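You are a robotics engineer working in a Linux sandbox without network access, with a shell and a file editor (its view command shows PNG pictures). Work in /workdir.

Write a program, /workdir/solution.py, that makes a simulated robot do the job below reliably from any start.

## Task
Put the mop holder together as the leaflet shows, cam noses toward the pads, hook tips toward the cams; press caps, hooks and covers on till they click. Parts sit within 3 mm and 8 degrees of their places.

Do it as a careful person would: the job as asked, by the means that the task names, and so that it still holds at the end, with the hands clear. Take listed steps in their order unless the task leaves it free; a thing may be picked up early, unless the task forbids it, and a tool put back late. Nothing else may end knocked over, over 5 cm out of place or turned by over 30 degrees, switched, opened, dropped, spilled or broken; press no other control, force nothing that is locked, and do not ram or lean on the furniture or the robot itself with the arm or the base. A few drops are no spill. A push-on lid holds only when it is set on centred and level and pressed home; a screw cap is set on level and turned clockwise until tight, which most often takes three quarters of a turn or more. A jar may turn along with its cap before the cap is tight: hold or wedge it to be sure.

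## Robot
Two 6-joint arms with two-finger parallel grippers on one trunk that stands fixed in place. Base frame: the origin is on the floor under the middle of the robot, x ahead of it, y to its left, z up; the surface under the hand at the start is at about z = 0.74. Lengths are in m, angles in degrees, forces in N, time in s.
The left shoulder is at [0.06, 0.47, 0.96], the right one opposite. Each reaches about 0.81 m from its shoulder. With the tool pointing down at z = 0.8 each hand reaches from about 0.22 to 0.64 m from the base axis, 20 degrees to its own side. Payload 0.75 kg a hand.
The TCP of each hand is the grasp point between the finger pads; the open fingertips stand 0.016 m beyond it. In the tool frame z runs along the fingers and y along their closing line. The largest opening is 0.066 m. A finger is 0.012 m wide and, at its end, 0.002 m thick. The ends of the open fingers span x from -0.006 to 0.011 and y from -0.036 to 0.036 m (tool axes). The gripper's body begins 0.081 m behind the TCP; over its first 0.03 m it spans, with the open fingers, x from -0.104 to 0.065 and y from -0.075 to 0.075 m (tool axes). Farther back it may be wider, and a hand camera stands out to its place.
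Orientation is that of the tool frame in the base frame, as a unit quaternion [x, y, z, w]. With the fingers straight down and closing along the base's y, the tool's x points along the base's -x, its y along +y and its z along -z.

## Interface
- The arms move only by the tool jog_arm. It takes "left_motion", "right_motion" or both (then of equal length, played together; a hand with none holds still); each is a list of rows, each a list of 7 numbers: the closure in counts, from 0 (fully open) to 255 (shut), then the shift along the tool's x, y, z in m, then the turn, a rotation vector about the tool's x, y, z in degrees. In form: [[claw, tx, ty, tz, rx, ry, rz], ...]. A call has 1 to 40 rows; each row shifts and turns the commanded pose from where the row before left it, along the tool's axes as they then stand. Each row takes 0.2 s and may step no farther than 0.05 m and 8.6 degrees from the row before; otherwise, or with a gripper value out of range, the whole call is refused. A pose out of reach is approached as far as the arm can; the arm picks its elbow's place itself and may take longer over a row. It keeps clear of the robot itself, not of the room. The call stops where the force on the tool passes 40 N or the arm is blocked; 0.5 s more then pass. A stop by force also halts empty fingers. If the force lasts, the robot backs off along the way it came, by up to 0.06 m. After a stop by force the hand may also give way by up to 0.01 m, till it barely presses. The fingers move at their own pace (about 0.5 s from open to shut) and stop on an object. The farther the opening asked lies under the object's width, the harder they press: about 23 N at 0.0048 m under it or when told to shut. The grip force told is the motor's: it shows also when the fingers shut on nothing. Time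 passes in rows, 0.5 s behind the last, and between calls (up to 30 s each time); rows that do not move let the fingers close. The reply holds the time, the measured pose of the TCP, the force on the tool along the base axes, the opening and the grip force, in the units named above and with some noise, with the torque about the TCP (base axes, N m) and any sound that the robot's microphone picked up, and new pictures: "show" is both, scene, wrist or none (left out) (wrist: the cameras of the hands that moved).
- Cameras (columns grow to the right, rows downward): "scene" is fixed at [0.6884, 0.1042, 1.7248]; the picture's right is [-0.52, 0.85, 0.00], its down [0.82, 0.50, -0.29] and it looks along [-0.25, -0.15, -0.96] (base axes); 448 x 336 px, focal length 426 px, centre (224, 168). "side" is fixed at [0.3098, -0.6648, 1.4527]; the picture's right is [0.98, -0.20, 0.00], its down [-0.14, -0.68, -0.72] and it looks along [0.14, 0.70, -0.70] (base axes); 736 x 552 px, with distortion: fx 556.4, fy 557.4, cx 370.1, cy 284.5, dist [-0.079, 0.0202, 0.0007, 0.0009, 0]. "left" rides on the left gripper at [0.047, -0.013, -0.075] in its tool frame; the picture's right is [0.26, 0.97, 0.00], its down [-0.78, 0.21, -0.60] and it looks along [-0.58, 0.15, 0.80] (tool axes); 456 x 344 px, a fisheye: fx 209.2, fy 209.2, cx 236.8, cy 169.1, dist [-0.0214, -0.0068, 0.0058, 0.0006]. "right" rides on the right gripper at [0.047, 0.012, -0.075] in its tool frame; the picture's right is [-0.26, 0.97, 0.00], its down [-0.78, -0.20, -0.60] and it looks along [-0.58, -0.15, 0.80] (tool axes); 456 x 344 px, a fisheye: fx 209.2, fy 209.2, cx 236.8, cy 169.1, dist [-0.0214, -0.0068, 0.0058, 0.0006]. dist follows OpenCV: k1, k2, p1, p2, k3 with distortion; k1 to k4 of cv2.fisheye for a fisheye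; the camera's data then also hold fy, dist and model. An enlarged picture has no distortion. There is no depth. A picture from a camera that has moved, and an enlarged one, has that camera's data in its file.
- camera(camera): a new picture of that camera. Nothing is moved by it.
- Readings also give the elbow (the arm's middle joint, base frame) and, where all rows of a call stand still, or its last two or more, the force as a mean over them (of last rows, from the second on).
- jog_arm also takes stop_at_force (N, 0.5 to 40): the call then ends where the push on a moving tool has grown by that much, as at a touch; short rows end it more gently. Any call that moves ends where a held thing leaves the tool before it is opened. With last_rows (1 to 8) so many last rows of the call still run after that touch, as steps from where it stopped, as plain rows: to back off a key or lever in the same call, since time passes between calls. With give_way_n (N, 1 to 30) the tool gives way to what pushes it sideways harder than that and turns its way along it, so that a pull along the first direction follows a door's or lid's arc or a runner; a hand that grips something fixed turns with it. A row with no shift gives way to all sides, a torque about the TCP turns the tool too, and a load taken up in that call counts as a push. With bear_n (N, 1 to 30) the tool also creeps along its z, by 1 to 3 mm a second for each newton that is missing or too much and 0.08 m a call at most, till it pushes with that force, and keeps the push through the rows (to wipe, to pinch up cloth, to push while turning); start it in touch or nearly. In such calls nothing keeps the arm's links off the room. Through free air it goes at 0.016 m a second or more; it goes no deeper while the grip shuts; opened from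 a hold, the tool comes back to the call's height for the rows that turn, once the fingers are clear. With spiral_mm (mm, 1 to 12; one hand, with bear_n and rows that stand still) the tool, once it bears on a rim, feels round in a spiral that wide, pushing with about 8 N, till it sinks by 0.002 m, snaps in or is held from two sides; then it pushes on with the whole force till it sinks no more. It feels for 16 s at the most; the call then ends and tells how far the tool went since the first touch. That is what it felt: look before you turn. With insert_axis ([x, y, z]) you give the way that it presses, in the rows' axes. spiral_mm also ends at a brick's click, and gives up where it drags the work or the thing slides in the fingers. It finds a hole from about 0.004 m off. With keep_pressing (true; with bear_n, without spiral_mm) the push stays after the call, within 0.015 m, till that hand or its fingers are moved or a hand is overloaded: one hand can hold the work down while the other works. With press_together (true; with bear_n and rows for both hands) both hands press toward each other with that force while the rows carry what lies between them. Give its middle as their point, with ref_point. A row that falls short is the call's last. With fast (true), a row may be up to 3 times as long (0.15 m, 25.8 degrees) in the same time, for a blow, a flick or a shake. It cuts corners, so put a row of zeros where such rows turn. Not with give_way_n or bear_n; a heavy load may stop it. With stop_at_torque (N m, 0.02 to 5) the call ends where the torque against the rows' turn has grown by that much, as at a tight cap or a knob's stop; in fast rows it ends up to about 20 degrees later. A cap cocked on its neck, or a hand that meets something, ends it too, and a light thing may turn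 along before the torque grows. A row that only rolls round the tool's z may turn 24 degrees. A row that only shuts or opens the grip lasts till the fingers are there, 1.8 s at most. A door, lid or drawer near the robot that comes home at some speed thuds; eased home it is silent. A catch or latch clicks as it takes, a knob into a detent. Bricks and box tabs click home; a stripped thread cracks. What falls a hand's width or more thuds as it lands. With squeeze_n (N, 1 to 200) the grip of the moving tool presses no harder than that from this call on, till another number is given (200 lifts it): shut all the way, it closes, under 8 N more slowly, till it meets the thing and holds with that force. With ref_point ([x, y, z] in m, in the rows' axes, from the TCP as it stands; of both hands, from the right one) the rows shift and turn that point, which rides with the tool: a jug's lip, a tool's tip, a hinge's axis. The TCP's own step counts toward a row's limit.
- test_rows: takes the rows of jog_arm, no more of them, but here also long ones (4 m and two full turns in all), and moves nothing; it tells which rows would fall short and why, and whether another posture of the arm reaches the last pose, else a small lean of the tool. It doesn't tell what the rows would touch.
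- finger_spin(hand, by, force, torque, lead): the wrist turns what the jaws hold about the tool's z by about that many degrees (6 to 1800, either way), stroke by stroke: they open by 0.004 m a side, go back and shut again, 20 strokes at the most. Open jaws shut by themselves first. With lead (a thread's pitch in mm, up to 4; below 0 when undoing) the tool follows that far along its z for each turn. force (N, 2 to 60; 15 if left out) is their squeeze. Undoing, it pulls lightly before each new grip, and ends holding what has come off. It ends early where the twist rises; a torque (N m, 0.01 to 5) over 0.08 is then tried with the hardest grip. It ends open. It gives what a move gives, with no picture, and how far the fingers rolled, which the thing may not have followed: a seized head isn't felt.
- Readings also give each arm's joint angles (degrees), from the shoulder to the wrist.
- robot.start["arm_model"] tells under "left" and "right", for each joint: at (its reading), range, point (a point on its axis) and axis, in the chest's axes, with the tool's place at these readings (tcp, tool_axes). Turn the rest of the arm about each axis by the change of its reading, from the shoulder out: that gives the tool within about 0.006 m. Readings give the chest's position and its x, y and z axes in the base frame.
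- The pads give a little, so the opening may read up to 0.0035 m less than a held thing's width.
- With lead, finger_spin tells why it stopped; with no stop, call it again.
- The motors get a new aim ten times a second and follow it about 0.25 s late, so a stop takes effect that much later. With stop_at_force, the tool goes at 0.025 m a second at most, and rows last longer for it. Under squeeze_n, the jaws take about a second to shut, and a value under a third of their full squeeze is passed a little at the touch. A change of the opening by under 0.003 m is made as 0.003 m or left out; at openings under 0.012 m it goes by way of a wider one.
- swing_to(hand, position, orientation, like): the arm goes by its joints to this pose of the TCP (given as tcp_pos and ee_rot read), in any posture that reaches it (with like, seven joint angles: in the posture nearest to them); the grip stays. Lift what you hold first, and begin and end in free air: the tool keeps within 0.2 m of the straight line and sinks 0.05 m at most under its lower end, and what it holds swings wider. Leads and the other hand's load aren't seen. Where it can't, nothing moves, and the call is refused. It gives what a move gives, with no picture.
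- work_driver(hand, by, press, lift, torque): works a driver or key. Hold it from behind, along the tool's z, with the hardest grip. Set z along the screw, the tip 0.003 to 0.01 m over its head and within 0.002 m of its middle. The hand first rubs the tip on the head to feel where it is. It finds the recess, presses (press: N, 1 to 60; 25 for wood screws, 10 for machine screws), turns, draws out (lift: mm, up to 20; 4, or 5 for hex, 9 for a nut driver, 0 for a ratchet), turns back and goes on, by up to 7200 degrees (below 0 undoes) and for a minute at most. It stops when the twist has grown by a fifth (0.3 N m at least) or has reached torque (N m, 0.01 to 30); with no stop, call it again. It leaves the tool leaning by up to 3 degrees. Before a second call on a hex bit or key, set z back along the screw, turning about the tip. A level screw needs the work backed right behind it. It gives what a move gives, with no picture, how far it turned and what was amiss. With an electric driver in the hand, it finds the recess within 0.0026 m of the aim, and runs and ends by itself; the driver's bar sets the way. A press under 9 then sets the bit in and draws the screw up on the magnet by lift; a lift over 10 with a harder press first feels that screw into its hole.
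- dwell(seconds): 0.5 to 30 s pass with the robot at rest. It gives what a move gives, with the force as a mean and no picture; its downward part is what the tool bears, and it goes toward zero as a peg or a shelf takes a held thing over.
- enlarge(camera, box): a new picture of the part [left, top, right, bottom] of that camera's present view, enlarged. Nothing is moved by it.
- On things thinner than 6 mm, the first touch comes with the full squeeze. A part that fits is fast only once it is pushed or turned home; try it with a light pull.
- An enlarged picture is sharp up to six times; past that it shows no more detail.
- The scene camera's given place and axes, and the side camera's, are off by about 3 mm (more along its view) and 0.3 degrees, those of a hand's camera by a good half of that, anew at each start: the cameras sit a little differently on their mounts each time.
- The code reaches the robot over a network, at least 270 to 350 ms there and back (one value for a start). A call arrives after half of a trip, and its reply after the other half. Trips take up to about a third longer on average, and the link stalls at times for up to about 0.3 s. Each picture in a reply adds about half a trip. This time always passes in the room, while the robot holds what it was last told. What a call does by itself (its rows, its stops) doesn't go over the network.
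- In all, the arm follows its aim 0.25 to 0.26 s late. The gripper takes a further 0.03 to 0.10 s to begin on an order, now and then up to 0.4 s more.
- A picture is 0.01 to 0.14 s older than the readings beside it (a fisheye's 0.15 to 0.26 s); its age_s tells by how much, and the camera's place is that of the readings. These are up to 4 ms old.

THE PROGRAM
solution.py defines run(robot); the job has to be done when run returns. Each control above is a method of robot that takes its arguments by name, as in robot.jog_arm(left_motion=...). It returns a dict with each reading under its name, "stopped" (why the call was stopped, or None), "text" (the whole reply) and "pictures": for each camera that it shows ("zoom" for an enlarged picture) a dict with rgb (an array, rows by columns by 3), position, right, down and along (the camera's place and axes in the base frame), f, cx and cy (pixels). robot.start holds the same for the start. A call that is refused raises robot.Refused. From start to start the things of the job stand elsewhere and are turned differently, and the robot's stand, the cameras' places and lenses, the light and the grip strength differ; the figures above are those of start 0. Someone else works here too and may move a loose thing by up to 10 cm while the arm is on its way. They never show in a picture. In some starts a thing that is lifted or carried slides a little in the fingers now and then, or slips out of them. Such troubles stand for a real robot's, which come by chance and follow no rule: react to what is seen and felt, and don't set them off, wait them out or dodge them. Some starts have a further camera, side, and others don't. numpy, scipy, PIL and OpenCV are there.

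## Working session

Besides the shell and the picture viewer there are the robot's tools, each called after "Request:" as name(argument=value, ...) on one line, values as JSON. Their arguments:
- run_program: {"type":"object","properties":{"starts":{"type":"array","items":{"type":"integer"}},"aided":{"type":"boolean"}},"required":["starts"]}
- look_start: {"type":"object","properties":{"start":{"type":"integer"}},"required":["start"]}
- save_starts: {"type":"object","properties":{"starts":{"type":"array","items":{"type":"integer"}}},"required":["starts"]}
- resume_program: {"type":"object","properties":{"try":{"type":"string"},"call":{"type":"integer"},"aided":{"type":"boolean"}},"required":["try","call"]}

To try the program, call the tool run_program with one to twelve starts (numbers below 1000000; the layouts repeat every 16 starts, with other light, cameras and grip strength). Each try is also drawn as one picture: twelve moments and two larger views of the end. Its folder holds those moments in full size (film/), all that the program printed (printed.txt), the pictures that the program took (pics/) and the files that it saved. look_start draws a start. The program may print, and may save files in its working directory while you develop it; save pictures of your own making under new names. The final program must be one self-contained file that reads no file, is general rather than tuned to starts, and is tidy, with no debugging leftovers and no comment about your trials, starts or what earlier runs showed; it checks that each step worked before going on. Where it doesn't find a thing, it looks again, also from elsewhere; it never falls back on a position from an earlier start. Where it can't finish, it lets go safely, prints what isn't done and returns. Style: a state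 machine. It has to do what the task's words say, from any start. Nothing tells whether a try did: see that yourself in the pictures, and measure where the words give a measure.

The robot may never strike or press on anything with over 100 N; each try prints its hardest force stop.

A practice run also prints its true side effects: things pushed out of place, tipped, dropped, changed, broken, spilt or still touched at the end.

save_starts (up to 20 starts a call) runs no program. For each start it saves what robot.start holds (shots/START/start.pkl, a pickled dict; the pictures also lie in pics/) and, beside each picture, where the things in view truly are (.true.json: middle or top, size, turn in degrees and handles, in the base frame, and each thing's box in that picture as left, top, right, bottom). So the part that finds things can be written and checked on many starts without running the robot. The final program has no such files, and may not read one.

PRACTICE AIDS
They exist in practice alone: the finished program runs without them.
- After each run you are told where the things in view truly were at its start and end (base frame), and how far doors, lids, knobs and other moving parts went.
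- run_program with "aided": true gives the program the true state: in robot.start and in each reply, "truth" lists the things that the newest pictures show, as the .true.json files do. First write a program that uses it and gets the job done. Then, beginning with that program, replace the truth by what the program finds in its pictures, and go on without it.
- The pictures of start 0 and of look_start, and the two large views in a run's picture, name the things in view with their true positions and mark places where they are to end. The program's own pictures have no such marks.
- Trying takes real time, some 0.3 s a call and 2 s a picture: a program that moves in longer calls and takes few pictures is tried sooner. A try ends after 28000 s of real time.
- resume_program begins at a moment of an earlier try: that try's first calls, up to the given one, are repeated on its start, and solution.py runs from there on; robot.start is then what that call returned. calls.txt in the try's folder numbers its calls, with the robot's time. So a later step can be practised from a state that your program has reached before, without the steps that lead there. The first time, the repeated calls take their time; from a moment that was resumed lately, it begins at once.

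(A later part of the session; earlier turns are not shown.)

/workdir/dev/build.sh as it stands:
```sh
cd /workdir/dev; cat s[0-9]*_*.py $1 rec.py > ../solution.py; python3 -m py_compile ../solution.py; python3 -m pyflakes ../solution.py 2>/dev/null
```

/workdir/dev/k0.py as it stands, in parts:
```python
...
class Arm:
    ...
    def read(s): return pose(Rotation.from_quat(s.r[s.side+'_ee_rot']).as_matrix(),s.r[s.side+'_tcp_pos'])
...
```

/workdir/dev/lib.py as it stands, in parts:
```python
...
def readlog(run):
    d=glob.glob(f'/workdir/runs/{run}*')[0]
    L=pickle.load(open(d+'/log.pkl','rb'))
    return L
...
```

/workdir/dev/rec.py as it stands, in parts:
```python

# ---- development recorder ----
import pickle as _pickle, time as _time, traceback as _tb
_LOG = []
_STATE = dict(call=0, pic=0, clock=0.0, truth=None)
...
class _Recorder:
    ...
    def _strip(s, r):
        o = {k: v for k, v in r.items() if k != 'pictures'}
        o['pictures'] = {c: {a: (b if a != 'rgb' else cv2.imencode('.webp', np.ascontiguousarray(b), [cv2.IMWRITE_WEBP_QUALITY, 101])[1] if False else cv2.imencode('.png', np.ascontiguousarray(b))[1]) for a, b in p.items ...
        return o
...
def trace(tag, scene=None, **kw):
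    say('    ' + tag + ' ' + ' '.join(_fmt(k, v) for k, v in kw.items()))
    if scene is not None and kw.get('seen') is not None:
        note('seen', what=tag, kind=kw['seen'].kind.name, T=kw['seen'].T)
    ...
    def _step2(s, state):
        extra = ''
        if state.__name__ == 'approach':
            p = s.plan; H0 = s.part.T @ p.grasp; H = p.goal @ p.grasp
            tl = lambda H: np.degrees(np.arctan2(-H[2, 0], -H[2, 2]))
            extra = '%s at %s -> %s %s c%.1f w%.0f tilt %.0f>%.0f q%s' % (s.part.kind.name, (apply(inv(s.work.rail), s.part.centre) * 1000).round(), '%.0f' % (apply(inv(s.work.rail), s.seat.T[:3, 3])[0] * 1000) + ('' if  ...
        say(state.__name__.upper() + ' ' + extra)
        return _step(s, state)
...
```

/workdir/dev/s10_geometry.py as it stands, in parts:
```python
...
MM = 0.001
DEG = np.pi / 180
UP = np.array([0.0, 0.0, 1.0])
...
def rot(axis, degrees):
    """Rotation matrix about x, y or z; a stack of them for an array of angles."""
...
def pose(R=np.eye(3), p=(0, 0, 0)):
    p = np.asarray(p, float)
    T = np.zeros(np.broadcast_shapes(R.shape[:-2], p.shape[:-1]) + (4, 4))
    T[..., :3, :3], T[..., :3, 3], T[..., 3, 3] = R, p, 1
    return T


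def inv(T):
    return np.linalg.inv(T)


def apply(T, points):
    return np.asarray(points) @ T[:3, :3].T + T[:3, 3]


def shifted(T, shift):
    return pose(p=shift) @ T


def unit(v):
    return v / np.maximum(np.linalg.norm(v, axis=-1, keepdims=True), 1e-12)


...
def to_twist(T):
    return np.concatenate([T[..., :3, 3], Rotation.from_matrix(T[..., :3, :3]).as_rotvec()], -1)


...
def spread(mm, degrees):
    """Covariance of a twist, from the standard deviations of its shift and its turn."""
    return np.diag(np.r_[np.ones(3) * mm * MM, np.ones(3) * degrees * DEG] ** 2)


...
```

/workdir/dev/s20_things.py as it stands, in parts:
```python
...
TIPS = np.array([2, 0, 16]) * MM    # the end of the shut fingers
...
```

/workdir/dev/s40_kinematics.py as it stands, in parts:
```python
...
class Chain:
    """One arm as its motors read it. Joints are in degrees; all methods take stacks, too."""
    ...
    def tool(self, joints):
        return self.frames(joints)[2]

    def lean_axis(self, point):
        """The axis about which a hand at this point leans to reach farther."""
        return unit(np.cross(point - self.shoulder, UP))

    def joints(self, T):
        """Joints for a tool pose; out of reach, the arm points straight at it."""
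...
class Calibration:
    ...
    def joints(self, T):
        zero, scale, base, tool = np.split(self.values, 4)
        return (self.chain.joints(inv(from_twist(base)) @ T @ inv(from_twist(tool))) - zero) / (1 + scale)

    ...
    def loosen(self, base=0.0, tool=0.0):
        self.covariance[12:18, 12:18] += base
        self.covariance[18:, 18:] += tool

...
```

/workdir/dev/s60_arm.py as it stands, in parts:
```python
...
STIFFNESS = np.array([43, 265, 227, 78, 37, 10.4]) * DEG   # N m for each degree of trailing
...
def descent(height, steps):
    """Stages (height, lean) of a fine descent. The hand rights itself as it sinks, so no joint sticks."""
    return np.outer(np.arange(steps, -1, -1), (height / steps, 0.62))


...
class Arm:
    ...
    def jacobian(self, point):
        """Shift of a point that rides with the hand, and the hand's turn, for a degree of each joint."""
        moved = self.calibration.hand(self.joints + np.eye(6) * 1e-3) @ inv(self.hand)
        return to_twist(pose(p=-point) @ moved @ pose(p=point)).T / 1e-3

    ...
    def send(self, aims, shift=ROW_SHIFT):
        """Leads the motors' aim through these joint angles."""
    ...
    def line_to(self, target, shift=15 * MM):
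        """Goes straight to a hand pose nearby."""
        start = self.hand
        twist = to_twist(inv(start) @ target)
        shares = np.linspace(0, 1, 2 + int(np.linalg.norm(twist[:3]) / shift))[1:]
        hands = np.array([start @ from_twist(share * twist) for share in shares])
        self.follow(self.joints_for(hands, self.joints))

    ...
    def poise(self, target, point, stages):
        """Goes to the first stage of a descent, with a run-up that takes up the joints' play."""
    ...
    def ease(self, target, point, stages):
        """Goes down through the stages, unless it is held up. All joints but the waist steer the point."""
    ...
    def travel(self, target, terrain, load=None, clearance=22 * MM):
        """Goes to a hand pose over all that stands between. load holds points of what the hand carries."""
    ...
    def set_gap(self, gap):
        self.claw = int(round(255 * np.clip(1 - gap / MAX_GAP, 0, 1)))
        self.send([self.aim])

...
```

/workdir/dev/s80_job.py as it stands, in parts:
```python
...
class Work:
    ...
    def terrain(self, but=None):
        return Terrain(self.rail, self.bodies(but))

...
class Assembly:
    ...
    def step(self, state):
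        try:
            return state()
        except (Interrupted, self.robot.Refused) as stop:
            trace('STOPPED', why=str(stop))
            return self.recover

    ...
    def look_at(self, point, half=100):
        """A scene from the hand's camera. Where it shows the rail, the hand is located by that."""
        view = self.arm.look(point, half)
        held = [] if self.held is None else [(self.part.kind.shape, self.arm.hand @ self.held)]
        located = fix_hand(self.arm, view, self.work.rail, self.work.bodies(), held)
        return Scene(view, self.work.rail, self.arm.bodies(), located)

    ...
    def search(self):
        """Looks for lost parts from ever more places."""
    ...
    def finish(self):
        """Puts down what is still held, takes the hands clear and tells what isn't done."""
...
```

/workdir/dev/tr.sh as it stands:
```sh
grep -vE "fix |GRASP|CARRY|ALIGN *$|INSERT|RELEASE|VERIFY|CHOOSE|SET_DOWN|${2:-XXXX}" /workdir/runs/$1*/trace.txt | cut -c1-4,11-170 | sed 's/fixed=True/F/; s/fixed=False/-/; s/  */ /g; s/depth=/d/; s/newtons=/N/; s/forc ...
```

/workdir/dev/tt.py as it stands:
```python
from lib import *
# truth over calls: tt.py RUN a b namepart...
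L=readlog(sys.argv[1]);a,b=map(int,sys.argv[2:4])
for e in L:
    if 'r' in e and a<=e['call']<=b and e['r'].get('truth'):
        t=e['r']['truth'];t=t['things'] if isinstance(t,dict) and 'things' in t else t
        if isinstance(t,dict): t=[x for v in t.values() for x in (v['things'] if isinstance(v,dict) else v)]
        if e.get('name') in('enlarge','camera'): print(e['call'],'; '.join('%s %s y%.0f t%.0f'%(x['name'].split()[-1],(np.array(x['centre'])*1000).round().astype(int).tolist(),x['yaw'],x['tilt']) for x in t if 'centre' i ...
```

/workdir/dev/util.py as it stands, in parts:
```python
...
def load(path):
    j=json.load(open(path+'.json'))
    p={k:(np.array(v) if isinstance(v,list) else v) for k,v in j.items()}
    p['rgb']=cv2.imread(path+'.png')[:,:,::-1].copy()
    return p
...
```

```bash
cd /workdir/dev && cat > snaps.py <<'EOF'
import sys,glob,re
for d in sorted(glob.glob(f'/workdir/runs/{sys.argv[1]}*')):
    o=[];k=None;st=None;pend=False
    for l in open(d+'/trace.txt'):
        w=l.split()
        if w[2]=='APPROACH': k=w[3]
        if w[2] in('INSERT','PRESS'): st=w[2][0]
        if w[2]=='PRESS': o.append('P')
        if w[2]=='MISS': o.append('miss-'+k)
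        if w[2]=='BAD': o.append('BAD-'+k)
        if w[2] in('RECOVER','SEARCH','TURN','MAKE_ROOM'): o.append(w[2]+'@'+w[0])
        if 'HEARD' in l and 'STOP None' not in l: o.append('STOP')
        if 'HEARD' in l and 'HEARD None' not in l: pend=w[3]
        if pend and w[2] in('push','ease','in'):
            m=re.search(r'newtons=(\d+) height=(\S+) force=\[(.*)\]',l);o.append('%s:%s%s'%(k,'' if pend=='snap' else pend,(m.group(1)+'/'+m.group(3).split()[-1]) if m else w[2]));pend=False
    print(d.split('/')[-1],' '.join(o))
EOF
python3 snaps.py 015; python3 snaps.py 014
```

```text
015_start33 cap:14/14.2 cap:14/16.8 cap:9/13.3 hook:24/23.8 hook:9/14.9 hook:14/19.5 cover:9/16.5 cover:4/7.5
015_start34 miss-cam cap:19/16.3 P cap:14/16.5 cap:9/16.1 hook:14/15.6 hook:14/14.2 hook:14/18.0 P cover:14/16.5 cover:9/16.4
015_start36 miss-cam miss-cam miss-pad miss-pad cap:4/7.3 cap:9/18.0 cap:19/18.2 hook:9/12.2 hook:14/17.1 hook:9/14.7 cover:9/13.7 cover:9/15.9
015_start41 BAD-cam BAD-cam miss-pad miss-pad miss-pad miss-pad miss-pad miss-pad miss-pad miss-pad BAD-pad BAD-pad miss-pad miss-pad miss-pad miss-pad miss-pad miss-pad miss-pad miss-pad BAD-pad BAD-pad BAD-pad BAD-pad BAD-pad BAD-pad TURN@657 BAD-cam SEARCH@665 SEARCH@685 SEARCH@705 SEARCH@725 cam:thud,ease BAD-cam
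015_start42 miss-pad P STOP P STOP P STOP P STOP P STOP P STOP P STOP cap:ease cap:9/11.8 P STOP P STOP P STOP P STOP P STOP P STOP P STOP P STOP BAD-cap BAD-cap TURN@838 STOP RECOVER@862 SEARCH@866 STOP RECOVER@881 SEARCH@885 STOP RECOVER@899 SEARCH@903 MAKE_ROOM@903 SEARCH@903 MAKE_ROOM@907 SEARCH@907 MAKE_ROOM@910 SEARCH@910 MAKE_ROOM@913 SEARCH@913
015_start44 miss-cam miss-pad BAD-pad cap:9/15.1 cap:9/14.7 cap:9/14.5 hook:14/18.7 hook:14/18.8 hook:9/11.0 cover:9/12.9 P cover:19/26.9
014_start33 miss-cam miss-cam cap:19/17.0 cap:9/14.6 cap:19/20.6 RECOVER@490 SEARCH@494 RECOVER@503 SEARCH@507 SEARCH@510 STOP RECOVER@561 SEARCH@565 SEARCH@572 hook:19/21.0 hook:19/24.0 SEARCH@672 SEARCH@679 SEARCH@685 SEARCH@691 SEARCH@698 SEARCH@705 SEARCH@750 SEARCH@760 SEARCH@767 SEARCH@809 SEARCH@813
014_start34 miss-cam BAD-pad SEARCH@346 SEARCH@358 SEARCH@361 SEARCH@364 SEARCH@367 SEARCH@370 SEARCH@373 SEARCH@376 SEARCH@379 SEARCH@382 SEARCH@385
014_start40 BAD-cam SEARCH@81 miss-cam miss-cam SEARCH@265 SEARCH@272 miss-pad cap:14/19.4 cap:19/21.0 RECOVER@459 SEARCH@463 cap:14/15.6 STOP RECOVER@515 SEARCH@519 hook:9/12.6 hook:24/22.4 hook:9/14.3 SEARCH@625 P cover:14/18.1 cover:9/20.1
```

```bash
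cd /workdir/dev && python3 tt.py 015_start42 400 825 "cam cap" | sed 's/cap //g' | awk 'NR%2==1' | cut -c1-120 | head -22; grep -E "fix |PRESS|INSPECT" ../runs/015_start42/trace.txt | awk '$1>=785&&$1<=850'; sh tr.sh 015_start42 "saw|LIFT|CHECK|ease|held" | awk '($1>=636&&$1<=666)' | cut -c1-110; python3 - <<'EOF'
from lib import *
L=readlog('015_start42')
for e in L:
    if e['tag']=='call' and e['call'] in (540,): print(e['r']['text'][:900])
    if e['tag']=='call' and e['call']==543: print([x for x in (e['r']['truth'] if isinstance(e['r']['truth'],list) else e['r']['truth']['things']) if 'cap' in x['name']][:1])
EOF
```

```text
401 [599, 260, 756] y23 t0; [639, 337, 756] y14 t0; [580, -35, 790] y-76 t0
421 [599, 260, 756] y23 t0; [639, 337, 756] y14 t0; [580, -35, 790] y-76 t0
441 [599, 260, 756] y23 t0; [639, 337, 756] y14 t0; [580, -35, 790] y-76 t0
462 [599, 260, 756] y23 t0; [639, 337, 756] y14 t0; [581, -34, 790] y-78 t0
483 [599, 260, 756] y23 t0; [639, 337, 756] y14 t0; [582, -34, 790] y-81 t0
503 [599, 260, 756] y23 t0; [639, 337, 756] y14 t0; [582, -34, 790] y-81 t0
523 [599, 260, 756] y23 t0; [639, 337, 756] y14 t0; [582, -34, 790] y-82 t0
543 [599, 260, 756] y23 t0; [639, 337, 756] y14 t0; [582, -34, 789] y-82 t0
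559 [597, 259, 774] y23 t1; [639, 337, 756] y14 t0; [582, -34, 789] y-82 t0
576 [465, -45, 756] y5 t0; [639, 337, 756] y14 t0; [582, -34, 789] y-82 t0
590 [579, -132, 818] y-25 t1; [639, 337, 756] y14 t0; [582, -34, 789] y-82 t0
607 [581, -135, 789] y-25 t0; [639, 337, 756] y14 t0; [581, -35, 789] y-82 t0
624 [581, -135, 789] y-25 t0; [639, 337, 776] y14 t0; [581, -35, 789] y-82 t0
632 [581, -135, 789] y-25 t0; [580, 64, 809] y-104 t5; [581, -35, 789] y-82 t0
651 [581, -134, 789] y-25 t0; [581, 66, 790] y-99 t0; [581, -34, 789] y-82 t0
671 [581, -135, 789] y-25 t0; [582, 65, 790] y-99 t0; [581, -35, 789] y-82 t0
692 [581, -135, 789] y-25 t0; [581, 65, 790] y-100 t0; [581, -35, 789] y-82 t0
712 [581, -135, 789] y-25 t0; [582, 65, 790] y-103 t0; [581, -35, 789] y-82 t0
733 [581, -135, 789] y-25 t0; [581, 65, 790] y-104 t0; [581, -35, 789] y-82 t0
754 [581, -135, 789] y-25 t0; [581, 65, 790] y-114 t0; [581, -35, 789] y-82 t0
774 [581, -135, 789] y-25 t0; [581, 65, 790] y-117 t0; [581, -35, 789] y-82 t0
794 [580, -135, 789] y-25 t0; [581, 64, 790] y-118 t0; [580, -35, 789] y-82 t0
 791 1164s       fix cha=[-0.3 0.2 -0.1 0.1 -0.2 -0.1]
 791 1164s PRESS 
 794 1168s       fix cha=[-0.4 -0.1 -0.0 0.0 -0.0 -0.2]
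 813 1193s       fix cha=[0.0 -0.2 0.1 0.0 0.1 0.0]
 813 1193s INSPECT 
 817 1199s       fix cha=[-0.4 -0.0 0.1 -0.0 0.0 0.1]
 823 1214s       fix cha=[-1.2 -0.3 0.2 0.0 -0.0 -0.1]
 829 1230s       fix cha=[0.7 1.1 -0.3 -0.2 -0.1 0.0]
 843 1248s       fix cha=[-0.0 -0.5 0.2 0.0 0.0 -0.0]
 849 1264s       fix cha=[-0.1 -0.5 0.3 -0.3 -0.0 -0.2]
 639 in e[0.0 0 -0.5 0.0 0.5 0]
 640 push N4 height=1.4 f[-1.2 0.7 9.6]
 641 push N9 height=1.5 f[1.6 -1.1 12.4]
 642 push N14 height=1.2 f[-0.3 -0.4 15.3]
 643 push N19 height=-3.7 f[10.9 -7.8 19.4]
 648 review kind=cap o1.00 s1.00 v0.99 misfit=[0.6 0.9 0.5 0.0] rival=01
 648 PRESS 
 660 push N4 height=0.9 f[5.9 -4.8 10.6]
 661 push N9 height=0.4 f[9.7 -8.0 14.5]
 662 push N14 height=-0.2 f[-3.7 2.6 17.6]
 663 push N19 height=-0.3 f[14.8 -11.4 25.1]
 664 push N24 height=-0.2 f[14.8 -10.6 27.3]
 665 HEARD None STOP stopped in row 3 (left hand): the force on the tool passed its limit at 40 N (the reading
clock: 801.5
left_tcp_pos: [0.3508, 0.5469, 1.1027]
left_ee_rot: [0.0, 1.0, 0.004, 0.019]
left_contact_force: [1.4, 0.2, 0.8]
left_torque: [-0.06, 0.03, -0.05]
left_finger_gap: 0.0653
left_finger_force: 0.0
left_joint angles: [-15.0, -12.0, 0.0, 95.0, 0.2, 94.9, -15.0]
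left_elbow: [0.0562, 0.4688, 1.266]
right_tcp_pos: [0.5671, -0.0384, 0.8072]
right_ee_rot: [0.873, -0.422, 0.114, -0.213]
right_contact_force: [-0.7, -0.6, 5.9]
right_torque: [-0.11, 0.06, 0.01]
right_finger_gap: 0.0014
right_finger_force: 3.5
right_joint angles: [41.1, 57.6, 0.0, 49.3, -3.5, 45.3, -85.4]
right_elbow: [0.2751, -0.282, 1.0713]
right joints allow a turn about the tool's z of: [260.0, -90.0]
chest position: [-0.0003, -0.0002, 0.96]
chest axes: [[1.0, -0.0001, 0.0003], [0.0001, 1.0, 0.0001], [-0.0003, -0.0001, 1.0]]
heard: snap
stops so far: 7, the hardest at 50 N
stopped in row 3 (right hand): the force on th
[{'name': 'cam cap', 'centre': [0.599, 0.26, 0.756], 'size': [0.021, 0.021, 0.014], 'yaw': 23.0, 'tilt': 0, 'foot_top_z': [0.749, 0.763]}]
```

```bash
cd /workdir/dev && cat > ../solution.py <<'EOF'
import numpy as np
from scipy.spatial.transform import Rotation
def run(robot):
    r=robot.start
    side=min(('left','right'),key=lambda s:r[s+'_tcp_pos'][2])
    def show(t,r): print(t,r[side+'_tcp_pos'],r[side+'_contact_force'],r[side+'_joint angles'],r.get('heard'),r.get('stopped'))
    show('start',r)
    for n in (8,14,20,25,30):
        R=Rotation.from_quat(r[side+'_ee_rot']).as_matrix()
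        try: r=robot.jog_arm(**{side+'_motion':[[255,0,0,0,0,0,0]]*10},bear_n=n,insert_axis=(-R[2]).tolist(),keep_pressing=True)
        except robot.Refused as e: print('refused',e);return
        show(n,r)
        if r.get('heard') or r['stopped']: break
    print(r['text'][-500:])
EOF
```

```text
(no output)
```

Request:
resume_program(try="015_start42", call=411, aided=true)

```text
start 42: the program ran to its end; ended at 647 s after 5 calls; force stops 1, the hardest at 40 N; side effects: mh cap is still touched; picture: runs/016_start42/film.png
truly, at the start (base frame, m): grip cam middle [0.654, 0.288, 0.761], turned 150.0 degrees; grip pad middle [0.373, -0.165, 0.763], turned -144.0 degrees; grip cam middle [0.493, 0.347, 0.761], turned 135.0 degrees; grip pad middle [0.392, -0.334, 0.763], turned -108.0 degrees; grip cam middle [0.534, 0.181, 0.761], turned -52.0 degrees; grip pad middle [0.43, -0.17, 0.763], turned -17.0 degrees; cam cap middle [0.599, 0.26, 0.756], turned 23.0 degrees; cam cap middle [0.639, 0.337, 0.756], turned 14.0 degrees; cam cap middle [0.352, 0.072, 0.752], turned 44.0 degrees; tool hook middle [0.47, -0.235, 0.782], turned -90.0 degrees; tool hook middle [0.47, -0.295, 0.782], turned -90.0 degrees; tool hook middle [0.47, -0.355, 0.782], turned -90.0 degrees; screw cover middle [0.416, 0.124, 0.756], turned -30.0 degrees; screw cover middle [0.4, 0.017, 0.756], turned -163.0 degrees; mop holder work board middle [0.535, -0.055, 0.751], turned -90.0 degrees; holder rail middle [0.565, -0.055, 0.769], turned -90.0 degrees
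truly, at the end (base frame, m): grip cam middle [0.58, 0.06, 0.769], turned -93.0 degrees; grip pad middle [0.578, 0.013, 0.771], turned -90.0 degrees; grip cam middle [0.58, -0.141, 0.769], turned -90.0 degrees; grip pad middle [0.578, -0.188, 0.771], turned -90.0 degrees; grip cam middle [0.58, -0.041, 0.769], turned -88.0 degrees; grip pad middle [0.578, -0.088, 0.771], turned 91.0 degrees; cam cap middle [0.599, 0.26, 0.756], turned 23.0 degrees; cam cap middle [0.639, 0.337, 0.756], turned 14.0 degrees; cam cap middle [0.583, -0.033, 0.792], turned -65.0 degrees; tool hook middle [0.47, -0.235, 0.782], turned -90.0 degrees; tool hook middle [0.47, -0.295, 0.782], turned -90.0 degrees; tool hook middle [0.47, -0.355, 0.782], turned -90.0 degrees; screw cover middle [0.416, 0.124, 0.756], turned -30.0 degrees; screw cover middle [0.4, 0.017, 0.756], turned -163.0 degrees; holder rail middle [0.564, -0.055, 0.769], turned -90.0 degrees; mop holder work board middle [0.535, -0.055, 0.751], turned -90.0 degrees
start [0.5694, -0.0334, 0.8096] [-12.3, -11.3, 0.0] [41.1, 57.3, 0.0, 50.1, -2.4, 42.7, -85.7] None None
8 [0.5729, -0.0304, 0.8083] [-11.2, -10.2, 10.0] [41.0, 58.0, 0.0, 49.3, -2.3, 41.7, -85.8] None None
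14 [0.5765, -0.0278, 0.8069] [-6.9, -6.1, 13.6] [41.0, 58.5, 0.0, 49.1, -2.3, 40.0, -85.8] None None
20 [0.5801, -0.0238, 0.8028] [-7.9, -7.3, 20.5] [41.1, 59.4, 0.0, 48.6, -2.5, 38.1, -85.8] None None
25 [0.5837, -0.0209, 0.801] [-10.3, -9.5, 28.0] [41.1, 60.0, 0.0, 48.4, -2.7, 36.2, -85.8] None None
30 [0.5867, -0.018, 0.7988] [2.7, 4.2, 1.8] [41.1, 60.6, 0.0, 48.1, -2.8, 34.7, -85.8] None stopped in row 10 (right hand): the force on the tool passed its limit at 40 N (the readings are from after the stop); the commanded pose is now the measured one
0.0
right_finger_force: 22.3
right_joint angles: [41.1, 60.6, 0.0, 48.1, -2.8, 34.7, -85.8]
right_elbow: [0.279, -0.2789, 1.0551]
right joints allow a turn about the tool's z of: [260.0, -90.0]
chest position: [-0.0001, 0.0, 0.96]
chest axes: [[1.0, 0.0, 0.0001], [0.0, 1.0, 0.0], [-0.0001, 0.0, 1.0]]
stops so far: 1, the hardest at 40 N
stopped in row 10 (right hand): the force on the tool passed its limit at 40 N (the readings are from after the stop); the commanded pose is now the measured one
```

```bash
cd /workdir/dev && cat > ff.py <<'EOF'
from lib import *
def tipforce(side,r,point=TIPS,down=1):
    ch=Chain(side,np.array([0.06,0.47 if side=='left' else -0.47,0.96]));q=np.delete(r[side+'_joint angles'],2);T=ch.tool(q)
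    def jac(p): return to_twist(pose(p=-p)@ch.tool(q+np.eye(6)*1e-3)@inv(T)@pose(p=p)).T/1e-3/DEG
    tau=jac(T[:3,3]).T@np.r_[r[side+'_contact_force'],r[side+'_torque']]
    p=apply(T,point);Jp=jac(p)[:3].T
    w=1/np.array([.15,1.5,4,.15,.15,.1])
    F=np.linalg.lstsq(Jp*w[:,None],tau*w,rcond=None)[0]
    rad=unit((p-ch.shoulder)*[1,1,0])
    return tau,np.array([F@rad,F@np.cross(UP,rad),F[2]]),q
if __name__=='__main__':
    L=readlog(sys.argv[1]);a,b=map(int,sys.argv[2:4])
    for e in L:
        if e['tag']=='call' and e['name']=='jog_arm' and a<=e['call']<=b:
            side='left' if 'left_motion' in e['kw'] else 'right';tau,F,q=tipforce(side,e['r'])
            print(e['call'],'q',q,'tau',tau,'F(rad,tan,z)',F.round(1),e['r'].get('heard') or '')
EOF
python3 ff.py 015_start42 390 397;python3 ff.py 015_start42 408 418; echo; python3 ff.py 015_start42 599 603; echo; python3 ff.py 015_start42 638 643;  python3 ff.py 015_start42 658 665
```

```text
390 q [39.9 57.9 49.6  2.4 41.4 -5.1] tau [-0.3   1.44  3.64  0.01  2.49  0.06] F(rad,tan,z) [-14.3  -0.4   1.5] 
391 q [39.9 58.6 48.6  1.9 42.4 -5. ] tau [0.24 1.18 3.49 0.09 2.5  0.04] F(rad,tan,z) [-14.5   0.4   1.9] 
392 q [39.9 59.1 47.6  1.8 43.6 -4.5] tau [0.18 0.81 3.13 0.09 2.35 0.07] F(rad,tan,z) [-13.8   0.3   2.3] 
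393 q [39.8 59.6 47.2  2.  43.9 -4.7] tau [-0.53 -4.4  -0.68 -0.14  0.83 -0.02] F(rad,tan,z) [-9.3 -0.8  8.8] 
394 q [39.8 59.7 46.9  1.9 44.2 -4.7] tau [ 0.62 -9.08 -4.73  0.18 -1.07  0.02] F(rad,tan,z) [-1.9  0.9 13.8] 
395 q [39.8 59.7 47.   2.2 44.3 -4.6] tau [  0.08 -11.72  -7.07   0.22  -2.22   0.07] F(rad,tan,z) [ 2.7  0.2 16.6] 
396 q [39.8 59.8 47.   2.1 44.9 -4.9] tau [  0.07 -13.38  -8.53   0.28  -2.94   0.08] F(rad,tan,z) [ 5.7  0.2 18.4] 
397 q [39.7 60.2 46.   2.7 45.6 -5.6] tau [-0.1  -0.74  0.56 -0.1   0.73 -0.04] F(rad,tan,z) [-5.1 -0.2  2.3] 
408 q [ 41.2  55.5  52.6  -2.8  40.2 -85.6] tau [-0.19  0.64  3.28  0.04  2.35  0.04] F(rad,tan,z) [-14.2  -0.3   2.2] 
409 q [ 41.1  56.2  51.6  -2.6  41.2 -85.9] tau [-0.75  1.01  2.95 -0.08  2.    0.01] F(rad,tan,z) [-11.4  -1.1   1.1] 
410 q [ 41.1  57.   50.2  -3.   42.5 -85.5] tau [-0.24  0.39  2.32 -0.1   1.78 -0.05] F(rad,tan,z) [-10.8  -0.4   2.1] 
411 q [ 41.1  57.3  50.1  -2.4  42.7 -85.7] tau [-0.19  1.63  3.71 -0.06  2.51 -0.04] F(rad,tan,z) [-14.   -0.3   1.1] 
412 q [ 41.   57.5  49.5  -2.1  43.5 -86.4] tau [ 0.25 -5.9  -3.28  0.01 -0.84  0.02] F(rad,tan,z) [-0.5  0.4  8.8] 
413 q [ 41.   57.5  49.6  -2.3  43.6 -86.1] tau [-0.25 -8.59 -4.61 -0.09 -1.2  -0.01] F(rad,tan,z) [-0.8 -0.4 12.8] 
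414 q [ 41.   57.5  49.6  -2.3  43.7 -86. ] tau [  0.61 -13.24  -9.62  -0.1   -3.77  -0.07] F(rad,tan,z) [10.5  0.9 17.1] 
415 q [ 41.   57.5  49.7  -2.4  43.9 -86. ] tau [  0.56 -17.82 -13.69  -0.14  -5.73  -0.05] F(rad,tan,z) [18.2  0.8 21.9] 
416 q [ 41.   57.5  49.5  -2.3  44.8 -86.1] tau [ -0.05 -19.7  -12.67  -0.18  -4.34   0.02] F(rad,tan,z) [ 8.4 -0.1 27. ] 
417 q [ 41.   57.4  49.5  -2.5  44.9 -86.2] tau [ -0.5  -23.81 -16.39  -0.31  -6.13   0.01] F(rad,tan,z) [15.5 -0.7 31.3] 
418 q [ 41.1  57.3  49.3  -2.5  44.9 -86.3] tau [ 0.67 -1.78 -1.74  0.06 -0.77 -0.04] F(rad,tan,z) [2.9 1.  2. ] 

599 q [34.2 54.  53.6 -4.6 56.3  7.7] tau [0.07 1.83 4.09 0.2  2.78 0.02] F(rad,tan,z) [-13.6   0.2   0.5] 
600 q [34.2 54.8 52.2 -4.4 57.6  7.6] tau [-0.54  1.59  4.01 -0.14  2.89 -0.05] F(rad,tan,z) [-14.3  -0.9   1.5] 
601 q [34.2 55.3 51.7 -4.5 57.8  7.6] tau [ 0.17 -5.16 -2.45 -0.13 -0.1  -0.04] F(rad,tan,z) [-1.9  0.2  9. ] 
602 q [34.2 55.4 51.7 -4.5 57.8  7.6] tau [-0.56 -7.72 -4.7  -0.13 -1.09  0.08] F(rad,tan,z) [ 2.4 -0.8 11.2] snap
603 q [34.2 55.9 50.7 -4.6 58.8  7.6] tau [-0.91  0.61  3.17 -0.01  2.76  0.04] F(rad,tan,z) [-13.7  -1.4   2.4] 

638 q [ 34.8  57.5  48.6  12.1  51.4 146.7] tau [ 0.31  1.01  3.1  -0.03  2.38  0.02] F(rad,tan,z) [-12.9  -0.5   2.1] 
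639 q [ 34.8  58.3  47.6  12.   52.2 146.8] tau [ 0.59  1.34  3.21 -0.02  2.38  0.01] F(rad,tan,z) [-12.4  -0.9   1.3] 
640 q [ 34.8  58.5  47.5  11.8  52.2 147.2] tau [ 0.03 -6.32 -3.42  0.47 -0.73  0.09] F(rad,tan,z) [-0.4 -0.1 10.4] 
641 q [ 34.8  58.4  47.7  11.8  52.1 147.2] tau [-0.15 -8.76 -5.41  0.58 -1.64  0.07] F(rad,tan,z) [ 3.   0.2 13.2] 
642 q [ 34.8  58.7  47.   11.8  52.8 147.2] tau [  0.18 -10.44  -6.04   0.64  -1.58   0.07] F(rad,tan,z) [ 1.9 -0.3 15.5] 
643 q [ 34.7  58.8  47.5  11.8  52.8 147.1] tau [ -0.41 -15.18 -11.     0.83  -4.26   0.05] F(rad,tan,z) [14.   0.6 19.4] 
658 q [37.7 55.7 50.4 -0.1 49.2 85.4] tau [ 0.04  0.83  2.82 -0.01  2.12 -0.01] F(rad,tan,z) [-11.5  -0.1   1.5] 
659 q [37.7 56.3 49.4 -0.1 50.2 85.4] tau [-0.04  0.86  2.96 -0.04  2.23 -0.02] F(rad,tan,z) [-12.    0.1   1.6] 
660 q [37.7 56.7 48.8 -0.1 50.6 85.4] tau [ 0.11 -7.86 -5.73  0.04 -2.05  0.02] F(rad,tan,z) [ 5.8 -0.2 10.5] 
661 q [37.8 56.7 48.9 -0.3 50.8 85.7] tau [  0.22 -11.22  -8.56   0.15  -3.35   0.07] F(rad,tan,z) [10.7 -0.4 14.4] 
662 q [37.7 56.7 48.9 -0.2 51.6 85.3] tau [  0.07 -11.15  -5.64   0.07  -0.92   0.07] F(rad,tan,z) [-2.8 -0.1 17.7] 
663 q [37.8 56.7 48.9 -0.2 51.4 85.4] tau [ -0.08 -19.13 -14.16   0.04  -5.4    0.07] F(rad,tan,z) [16.6  0.1 25. ] 
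664 q [37.7 56.6 48.9 -0.2 51.6 85.4] tau [ -0.45 -20.72 -15.09  -0.05  -5.74   0.06] F(rad,tan,z) [17.4  0.7 27.3] 
665 q [37.8 56.5 48.7 -0.3 52.  85.4] tau [-0.02  1.5   2.82  0.08  1.92  0.03] F(rad,tan,z) [-9.7 -0.   0.1] 
```

```bash
cd /workdir/dev && cat jj.py; python3 jj.py 015_start42 391 397;python3 jj.py 015_start42 409 418; echo; python3 jj.py 015_start42 599 603; H=120 S=300 python3 show.py 015_start42 385 401 421 441
```

```text
from j1 import *
D=joint_log(sys.argv[1]);a,b=map(int,sys.argv[2:4])
for side in D:
  for r in D[side]:
    if a<=r['call']<=b: print(side[0],r['call'],r['n'],'q',r['q'].round(1),'q-qc',(r['q']-r['qc']).round(1),'F',r['W'][:3],r['W'][3:])
r 391 1 q [39.9 58.6 48.6  1.9 42.4 -5. ] q-qc [ 0.2 -0.3  0.6  0.4 -0.1 -0.2] F [-13.2 -10.7   1.8] [ 0.21 -0.14 -0.01]
r 392 1 q [39.9 59.1 47.6  1.8 43.6 -4.5] q-qc [ 0.2 -0.5  0.8  0.3 -0.1  0.3] F [-12.7 -10.3   2.2] [ 0.21 -0.17 -0.06]
r 393 4 q [39.8 59.6 47.2  2.  43.9 -4.7] q-qc [ 0.1 -1.1 -0.8  0.5  0.   0.2] F [-8.4 -8.1  8.8] [ 0.17 -0.29 -0.02]
r 394 3 q [39.8 59.7 46.9  1.9 44.2 -4.7] q-qc [ 0.2 -1.8 -1.5  0.4 -0.5  0.2] F [-3.4 -1.6 13.8] [ 0.22 -0.29 -0.04]
r 395 3 q [39.8 59.7 47.   2.2 44.3 -4.6] q-qc [ 0.1 -2.5 -1.9  0.7 -1.2  0.3] F [ 0.8  0.9 16.5] [ 0.35 -0.25 -0.03]
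r 396 3 q [39.8 59.8 47.   2.1 44.8 -4.9] q-qc [ 0.1 -3.1 -2.4  0.7 -1.5 -0. ] F [ 3.1  2.8 18.2] [ 0.43 -0.27 -0.02]
r 397 10 q [39.7 60.2 46.   2.7 45.6 -5.6] q-qc [ 0.1 -0.1 -0.2  0.7  0.7 -0.1] F [-4.6 -4.1  2.4] [ 0.02 -0.14  0.  ]
r 409 1 q [ 41.1  56.2  51.6  -2.6  41.2 -85.9] q-qc [ 0.2 -0.3  0.4  0.7  0.2 -0.2] F [-9.8 -9.9  1.1] [ 0.21 -0.18  0.02]
r 410 1 q [ 41.1  57.   50.2  -3.   42.5 -85.5] q-qc [ 0.2 -0.1 -0.   0.   0.5  0.4] F [-9.  -8.2  1.9] [ 0.03 -0.14  0.02]
r 411 1 q [ 41.1  57.3  50.1  -2.4  42.7 -85.7] q-qc [ 0.2 -0.5  0.8  0.1 -0.2  0.6] F [-12.2 -10.9   0.9] [ 0.12 -0.21  0.03]
r 412 4 q [ 41.   57.5  49.5  -2.1  43.5 -86.4] q-qc [ 0.1 -1.  -0.9  0.5  0.1 -0.2] F [-1.  -0.3  8.8] [ 0.08 -0.12 -0.03]
r 413 3 q [ 41.   57.5  49.6  -2.3  43.6 -86.1] q-qc [ 0.2 -1.8 -1.3  0.3 -0.6 -0.1] F [-2.  -2.3 12.8] [ 0.35 -0.33  0.05]
r 414 3 q [ 41.   57.5  49.6  -2.3  43.7 -86. ] q-qc [ 0.2 -2.6 -1.7  0.2 -1.4 -0.1] F [ 7.8  7.8 17. ] [ 0.06 -0.21  0.03]
r 415 3 q [ 41.   57.5  49.7  -2.4  43.9 -86. ] q-qc [ 0.2 -3.4 -2.1  0.1 -2.1 -0.2] F [14.  13.  21.9] [ 0.13 -0.25  0.03]
r 416 3 q [ 41.   57.5  49.4  -2.3  44.8 -86.1] q-qc [ 0.2 -4.1 -2.8  0.2 -2.1 -0.4] F [ 4.8  4.  27.1] [ 0.45 -0.52  0.  ]
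r 417 3 q [ 41.1  57.5  49.5  -2.5  44.9 -86.2] q-qc [ 0.2 -4.9 -3.2  0.  -2.9 -0.5] F [11.1  8.4 31.5] [ 0.51 -0.51  0.04]
r 418 4 q [ 41.1  57.3  49.3  -2.5  44.9 -86.3] q-qc [0. 0. 0. 0. 0. 0.] F [2.9 3.8 2. ] [-0.21  0.15  0.  ]

r 599 1 q [34.2 54.  53.6 -4.6 56.2  7.7] q-qc [-0.1 -1.   1.5  0.2 -1.5  0. ] F [-13.7  -8.8   0.6] [ 0.24 -0.2   0.03]
r 600 1 q [34.2 54.9 52.2 -4.4 57.5  7.6] q-qc [-0.1 -1.   1.3  0.4 -1.3 -0. ] F [-13.5  -9.9   1.2] [ 0.09 -0.26  0.05]
r 601 4 q [34.2 55.3 51.7 -4.5 57.8  7.6] q-qc [-0.1 -1.4 -0.4  0.3 -0.7 -0.1] F [-1.8 -0.9  8.8] [-0.04 -0.05  0.03]
r 602 2 q [34.2 55.4 51.7 -4.5 57.8  7.6] q-qc [-0.1 -1.9 -0.9  0.3 -1.3 -0.1] F [ 2.5  0.6 11.8] [ 0.16  0.08 -0.03]
r 603 5 q [34.2 55.9 50.7 -4.6 58.8  7.6] q-qc [-0.  -0.5  0.3  0.4 -0.3 -0. ] F [-11.5  -9.2   2.9] [0.11 0.15 0.  ]
```

View /tmp/a.png

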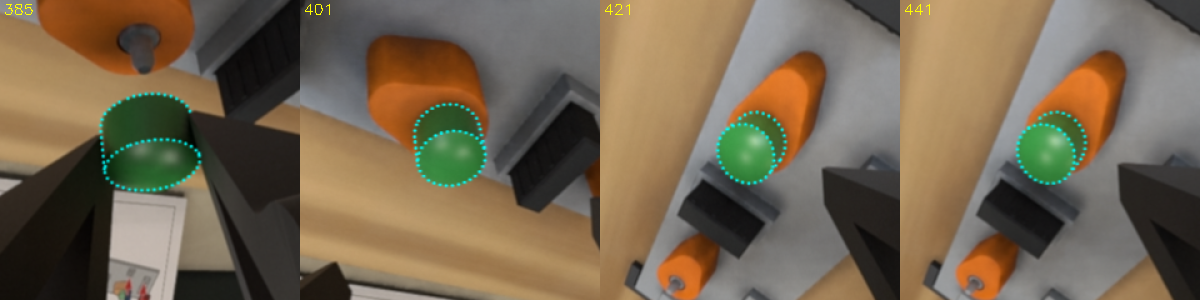

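```bash
cd /workdir/dev && cat >> rec.py <<'EOF'
import io as _io, base64 as _b64, zlib as _zlib
def _snapshot(job, state):
    class P(_pickle.Pickler):
        def persistent_id(s, o):
            if isinstance(o, Kind): return ('global', o.name.upper())
            if isinstance(o, type) and globals().get(o.__name__) is o and o.__name__ != 'Rotation': return ('global', o.__name__)
            if o is job.robot: return ('robot', None)
            if isinstance(o, np.ndarray) and o.size > 20000: return ('none', None)
    f = _io.BytesIO(); P(f).dump((job, state)); return _b64.b64encode(_zlib.compress(f.getvalue())).decode()
def _restore(text, robot):
    class Un(_pickle.Unpickler):
        def persistent_load(s, p): return globals()[p[1]] if p[0] == 'global' else robot if p[0] == 'robot' else None
    return Un(_io.BytesIO(_zlib.decompress(_b64.b64decode(text)))).load()
if 'Assembly' in globals():
    def _step3(s, state):
        _LOG.append(dict(tag='snap', call=_STATE['call'], state=state.__name__, text=_snapshot(s, state.__name__)))
        return _step2(s, state)
    Assembly.step = _step3
EOF
cat > replay.py <<'EOF'
# replay.py RUN upto : rebuild snapshots for an old run by replaying its log
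import sys,pickle,glob,os,cv2
d=glob.glob(f'/workdir/runs/{sys.argv[1]}*')[0];upto=int(sys.argv[2])
src=open(d+'/solution.py').read();src=src[:src.index('# ---- development recorder')]+open('rec.py').read()
L=pickle.load(open(d+'/log.pkl','rb'));os.chdir('/tmp');exec(src)
def full(r):
    r=dict(r);r['pictures']={c:dict(p,rgb=cv2.imdecode(p['rgb'],1)) for c,p in r['pictures'].items()};return r
class Done(BaseException): pass
class Fake:
    class Refused(Exception): pass
    start=full(L[0]['r']);calls=[e for e in L if e['tag']=='call']
    def __getattr__(s,n):
        def f(**kw):
            e=s.calls.pop(0);assert e['name']==n,(e['call'],n)
            if e['call']>upto: raise Done
            return full(e['r'])
        return f
try: run(Fake())
except Done: pass
S=[e for e in _LOG if e['tag']=='snap'];print(len(S),S[-1]['call'])
pickle.dump([e for e in L if e['tag']!='snap']+S,open(d+'/log.pkl','wb'))
EOF
cat > res.py <<'EOF'
# res.py RUN call [experiment.py] : solution.py that restores the state at that call; experiment(job, state) or go on
import sys,pickle,glob,os
d=glob.glob(f'/workdir/runs/{sys.argv[1]}*')[0];c=int(sys.argv[2])
S=[e for e in pickle.load(open(d+'/log.pkl','rb')) if e['tag']=='snap' and e['call']==c]
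e=S[0 if os.environ.get('FIRST') else -1];print([x['state'] for x in S])
os.system('sh /workdir/dev/build.sh')
x=open(sys.argv[3]).read() if len(sys.argv)>3 else ''
open('/workdir/solution.py','a').write('''
def go_on(job, state, until=lambda job, state: False):
    while state is not None and not until(job, state): state = job.step(state)
    return state
def experiment(job, state):
    go_on(job, state); job.finish()
'''+x+f'''
def _run(robot):
    job, state = _restore({e["text"]!r}, robot)
    _STATE['call'] = {c}
    experiment(job, getattr(job, state))
''')
EOF
time python3 replay.py 015_start42 670 & time python3 replay.py 015_start41 160; wait
cat > x1.py <<'EOF'
import copy
def true_hand(job, point):
    arm = job.arm; keep = copy.deepcopy((arm.calibration.values, arm.calibration.covariance))
    arm.calibration.loosen(tool=spread(4, 1.2)); ok = job.look_at(point).located; T = arm.hand
    arm.calibration.values, arm.calibration.covariance = keep
    return T, ok
def experiment(job, state):
    global trace
    tr = trace; top = apply(job.seat.T, 14 * MM * UP)
    def t2(tag, **kw):
        tr(tag, **kw)
        if tag == 'push':
            arm = job.arm; T, ok = true_hand(job, top); rad = unit((top - arm.chain.shoulder) * [1, 1, 0]); B = np.array([rad, np.cross(UP, rad), UP])
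            print(kw['newtons'], ok, 'true tip', (B @ (apply(T, TIPS) - top) / MM).round(1), 'read tip', (B @ (apply(arm.hand, TIPS) - top) / MM).round(1),
                  'flex deg', (B @ to_twist(T @ inv(arm.hand))[3:] / DEG).round(2), arm.joints.round(1), arm.force)
    trace = t2
    job.step(state)
EOF
python3 res.py 015_start42 401 x1.py
```

```text
36 157
141 668
['choose', 'press']
real	0m21.468s
user	0m20.929s
sys	0m0.351s

real	0m52.461s
user	0m51.389s
sys	0m1.206s
```

Request:
resume_program(try="015_start42", call=401, aided=true)

```text
start 42: the program ran to its end; ended at 652 s after 25 calls; force stops 1, the hardest at 44 N; side effects: none; picture: runs/017_start42/film.png
truly, at the start (base frame, m): grip cam middle [0.654, 0.288, 0.761], turned 150.0 degrees; grip pad middle [0.373, -0.165, 0.763], turned -144.0 degrees; grip cam middle [0.493, 0.347, 0.761], turned 135.0 degrees; grip pad middle [0.392, -0.334, 0.763], turned -108.0 degrees; grip cam middle [0.534, 0.181, 0.761], turned -52.0 degrees; grip pad middle [0.43, -0.17, 0.763], turned -17.0 degrees; cam cap middle [0.599, 0.26, 0.756], turned 23.0 degrees; cam cap middle [0.639, 0.337, 0.756], turned 14.0 degrees; cam cap middle [0.352, 0.072, 0.752], turned 44.0 degrees; tool hook middle [0.47, -0.235, 0.782], turned -90.0 degrees; tool hook middle [0.47, -0.295, 0.782], turned -90.0 degrees; tool hook middle [0.47, -0.355, 0.782], turned -90.0 degrees; screw cover middle [0.416, 0.124, 0.756], turned -30.0 degrees; screw cover middle [0.4, 0.017, 0.756], turned -163.0 degrees; mop holder work board middle [0.535, -0.055, 0.751], turned -90.0 degrees; holder rail middle [0.565, -0.055, 0.769], turned -90.0 degrees
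truly, at the end (base frame, m): grip cam middle [0.58, 0.06, 0.769], turned -93.0 degrees; grip pad middle [0.578, 0.013, 0.771], turned -90.0 degrees; grip cam middle [0.58, -0.141, 0.769], turned -90.0 degrees; grip pad middle [0.578, -0.188, 0.771], turned -90.0 degrees; grip cam middle [0.58, -0.041, 0.769], turned -89.0 degrees; grip pad middle [0.578, -0.088, 0.771], turned 91.0 degrees; cam cap middle [0.599, 0.26, 0.756], turned 23.0 degrees; cam cap middle [0.639, 0.337, 0.756], turned 14.0 degrees; cam cap middle [0.58, -0.035, 0.79], turned -72.0 degrees; tool hook middle [0.47, -0.235, 0.782], turned -90.0 degrees; tool hook middle [0.47, -0.295, 0.782], turned -90.0 degrees; tool hook middle [0.47, -0.355, 0.782], turned -90.0 degrees; screw cover middle [0.416, 0.124, 0.756], turned -30.0 degrees; screw cover middle [0.4, 0.017, 0.756], turned -163.0 degrees; holder rail middle [0.564, -0.055, 0.769], turned -90.0 degrees; mop holder work board middle [0.535, -0.055, 0.751], turned -90.0 degrees
4 True true tip [0.4 0.1 2. ] read tip [ 0.3 -0.3  2.1] flex deg [0.01 0.03 0.1 ] [ 41.   58.1  48.3  -2.3  44.4 -86.2] [4.5 4.2 9. ]
9 True true tip [-1.3  0.1  1.2] read tip [-1.1 -0.2  1.3] flex deg [0.01 0.2  0.02] [ 41.1  58.   48.5  -2.4  44.6 -86. ] [ 0.3 -0.1 14.3]
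14 True true tip [-1.5  0.2  1.1] read tip [-1.5 -0.3  1.2] flex deg [-0.01  0.18  0.1 ] [ 41.1  58.   48.5  -2.6  44.8 -86. ] [13.3 10.  18.5]
19 True true tip [-4.4  0.3  1.2] read tip [-4.4 -0.4  1. ] flex deg [-0.3   0.27 -0.1 ] [ 41.1  58.   48.3  -2.5  46.  -86.3] [ 1.5  1.5 23.3]
24 True true tip [-4.5  0.3  1.1] read tip [-4.5 -0.5  1.1] flex deg [-0.27  0.18 -0.07] [ 41.1  57.9  48.4  -2.6  45.9 -86.3] [10.5  9.3 30.1]
29 True true tip [-6.   0.4  0.8] read tip [-6.2 -0.6  0.5] flex deg [-0.31  0.21 -0.02] [ 41.1  57.9  48.3  -2.6  46.6 -86.3] [ 5.9  4.3 35.1]
```

```bash
cd /workdir/dev && cat > x2.py <<'EOF'
def experiment(job, state):
    arm = job.arm; terrain = job.work.terrain()
    for lean, force, at in ((30, 20, (10, -100)), (30, 10, (10, -100)), (0, 15, (60, -130))):
        top = job.work.at(*at, 0)[:3, 3]; axis = arm.chain.lean_axis(top)
        R = Rotation.from_rotvec(lean * DEG * axis).as_matrix() @ rot('z', np.degrees(np.arctan2(axis[1], axis[0])) + 180) @ rot('y', 180)
        target = pose(R, top + 2 * MM * UP - R @ TIPS)
        arm.travel(shifted(target, 25 * MM * UP), terrain); arm.set_gap(0)
        arm.poise(target, TIPS, descent(10 * MM, 4)); arm.ease(target, TIPS, descent(10 * MM, 4))
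        arm.line_to(shifted(target, -2.5 * MM * UP))
        q0, a0 = arm.joints.copy(), arm.aim.copy()
        Jp = arm.jacobian(apply(arm.hand, TIPS))[:3].T / DEG
        y = Jp @ -UP / STIFFNESS * force
        print('lean', lean, 'force', force, 'q', q0.round(1), 'levers z', (Jp @ -UP).round(3), 'rad', (Jp @ np.cross(UP, axis)).round(3), 'yield', y.round(2))
        y[4] = 0
        w0 = force * (Jp @ -UP)[4] / (90 * DEG)
        arm.send([a0 + y + np.eye(6)[4] * w0], 6 * MM)
        out = []
        try:
            for w in w0 + np.r_[np.arange(0, 5, .5), np.arange(5, -5.1, -.5)]:
                hand = arm.hand; keep = arm.joints - q0; keep[4] = 0; keep[0] = 0; keep[3] = 0; keep[5] = 0
                arm.send([a0 + y + keep + np.eye(6)[4] * w], 6 * MM)
                out.append((w, w - (arm.joints - q0)[4], arm.force[2]))
        except Interrupted as e: print('stop')
        print(' '.join('%.1f:%.1f(%.0f)' % o for o in out))
        arm.send([a0]); arm.line_to(shifted(arm.hand, 40 * MM * UP))
EOF
python3 res.py 015_start42 401 x2.py
```

```text
['choose', 'press']
```

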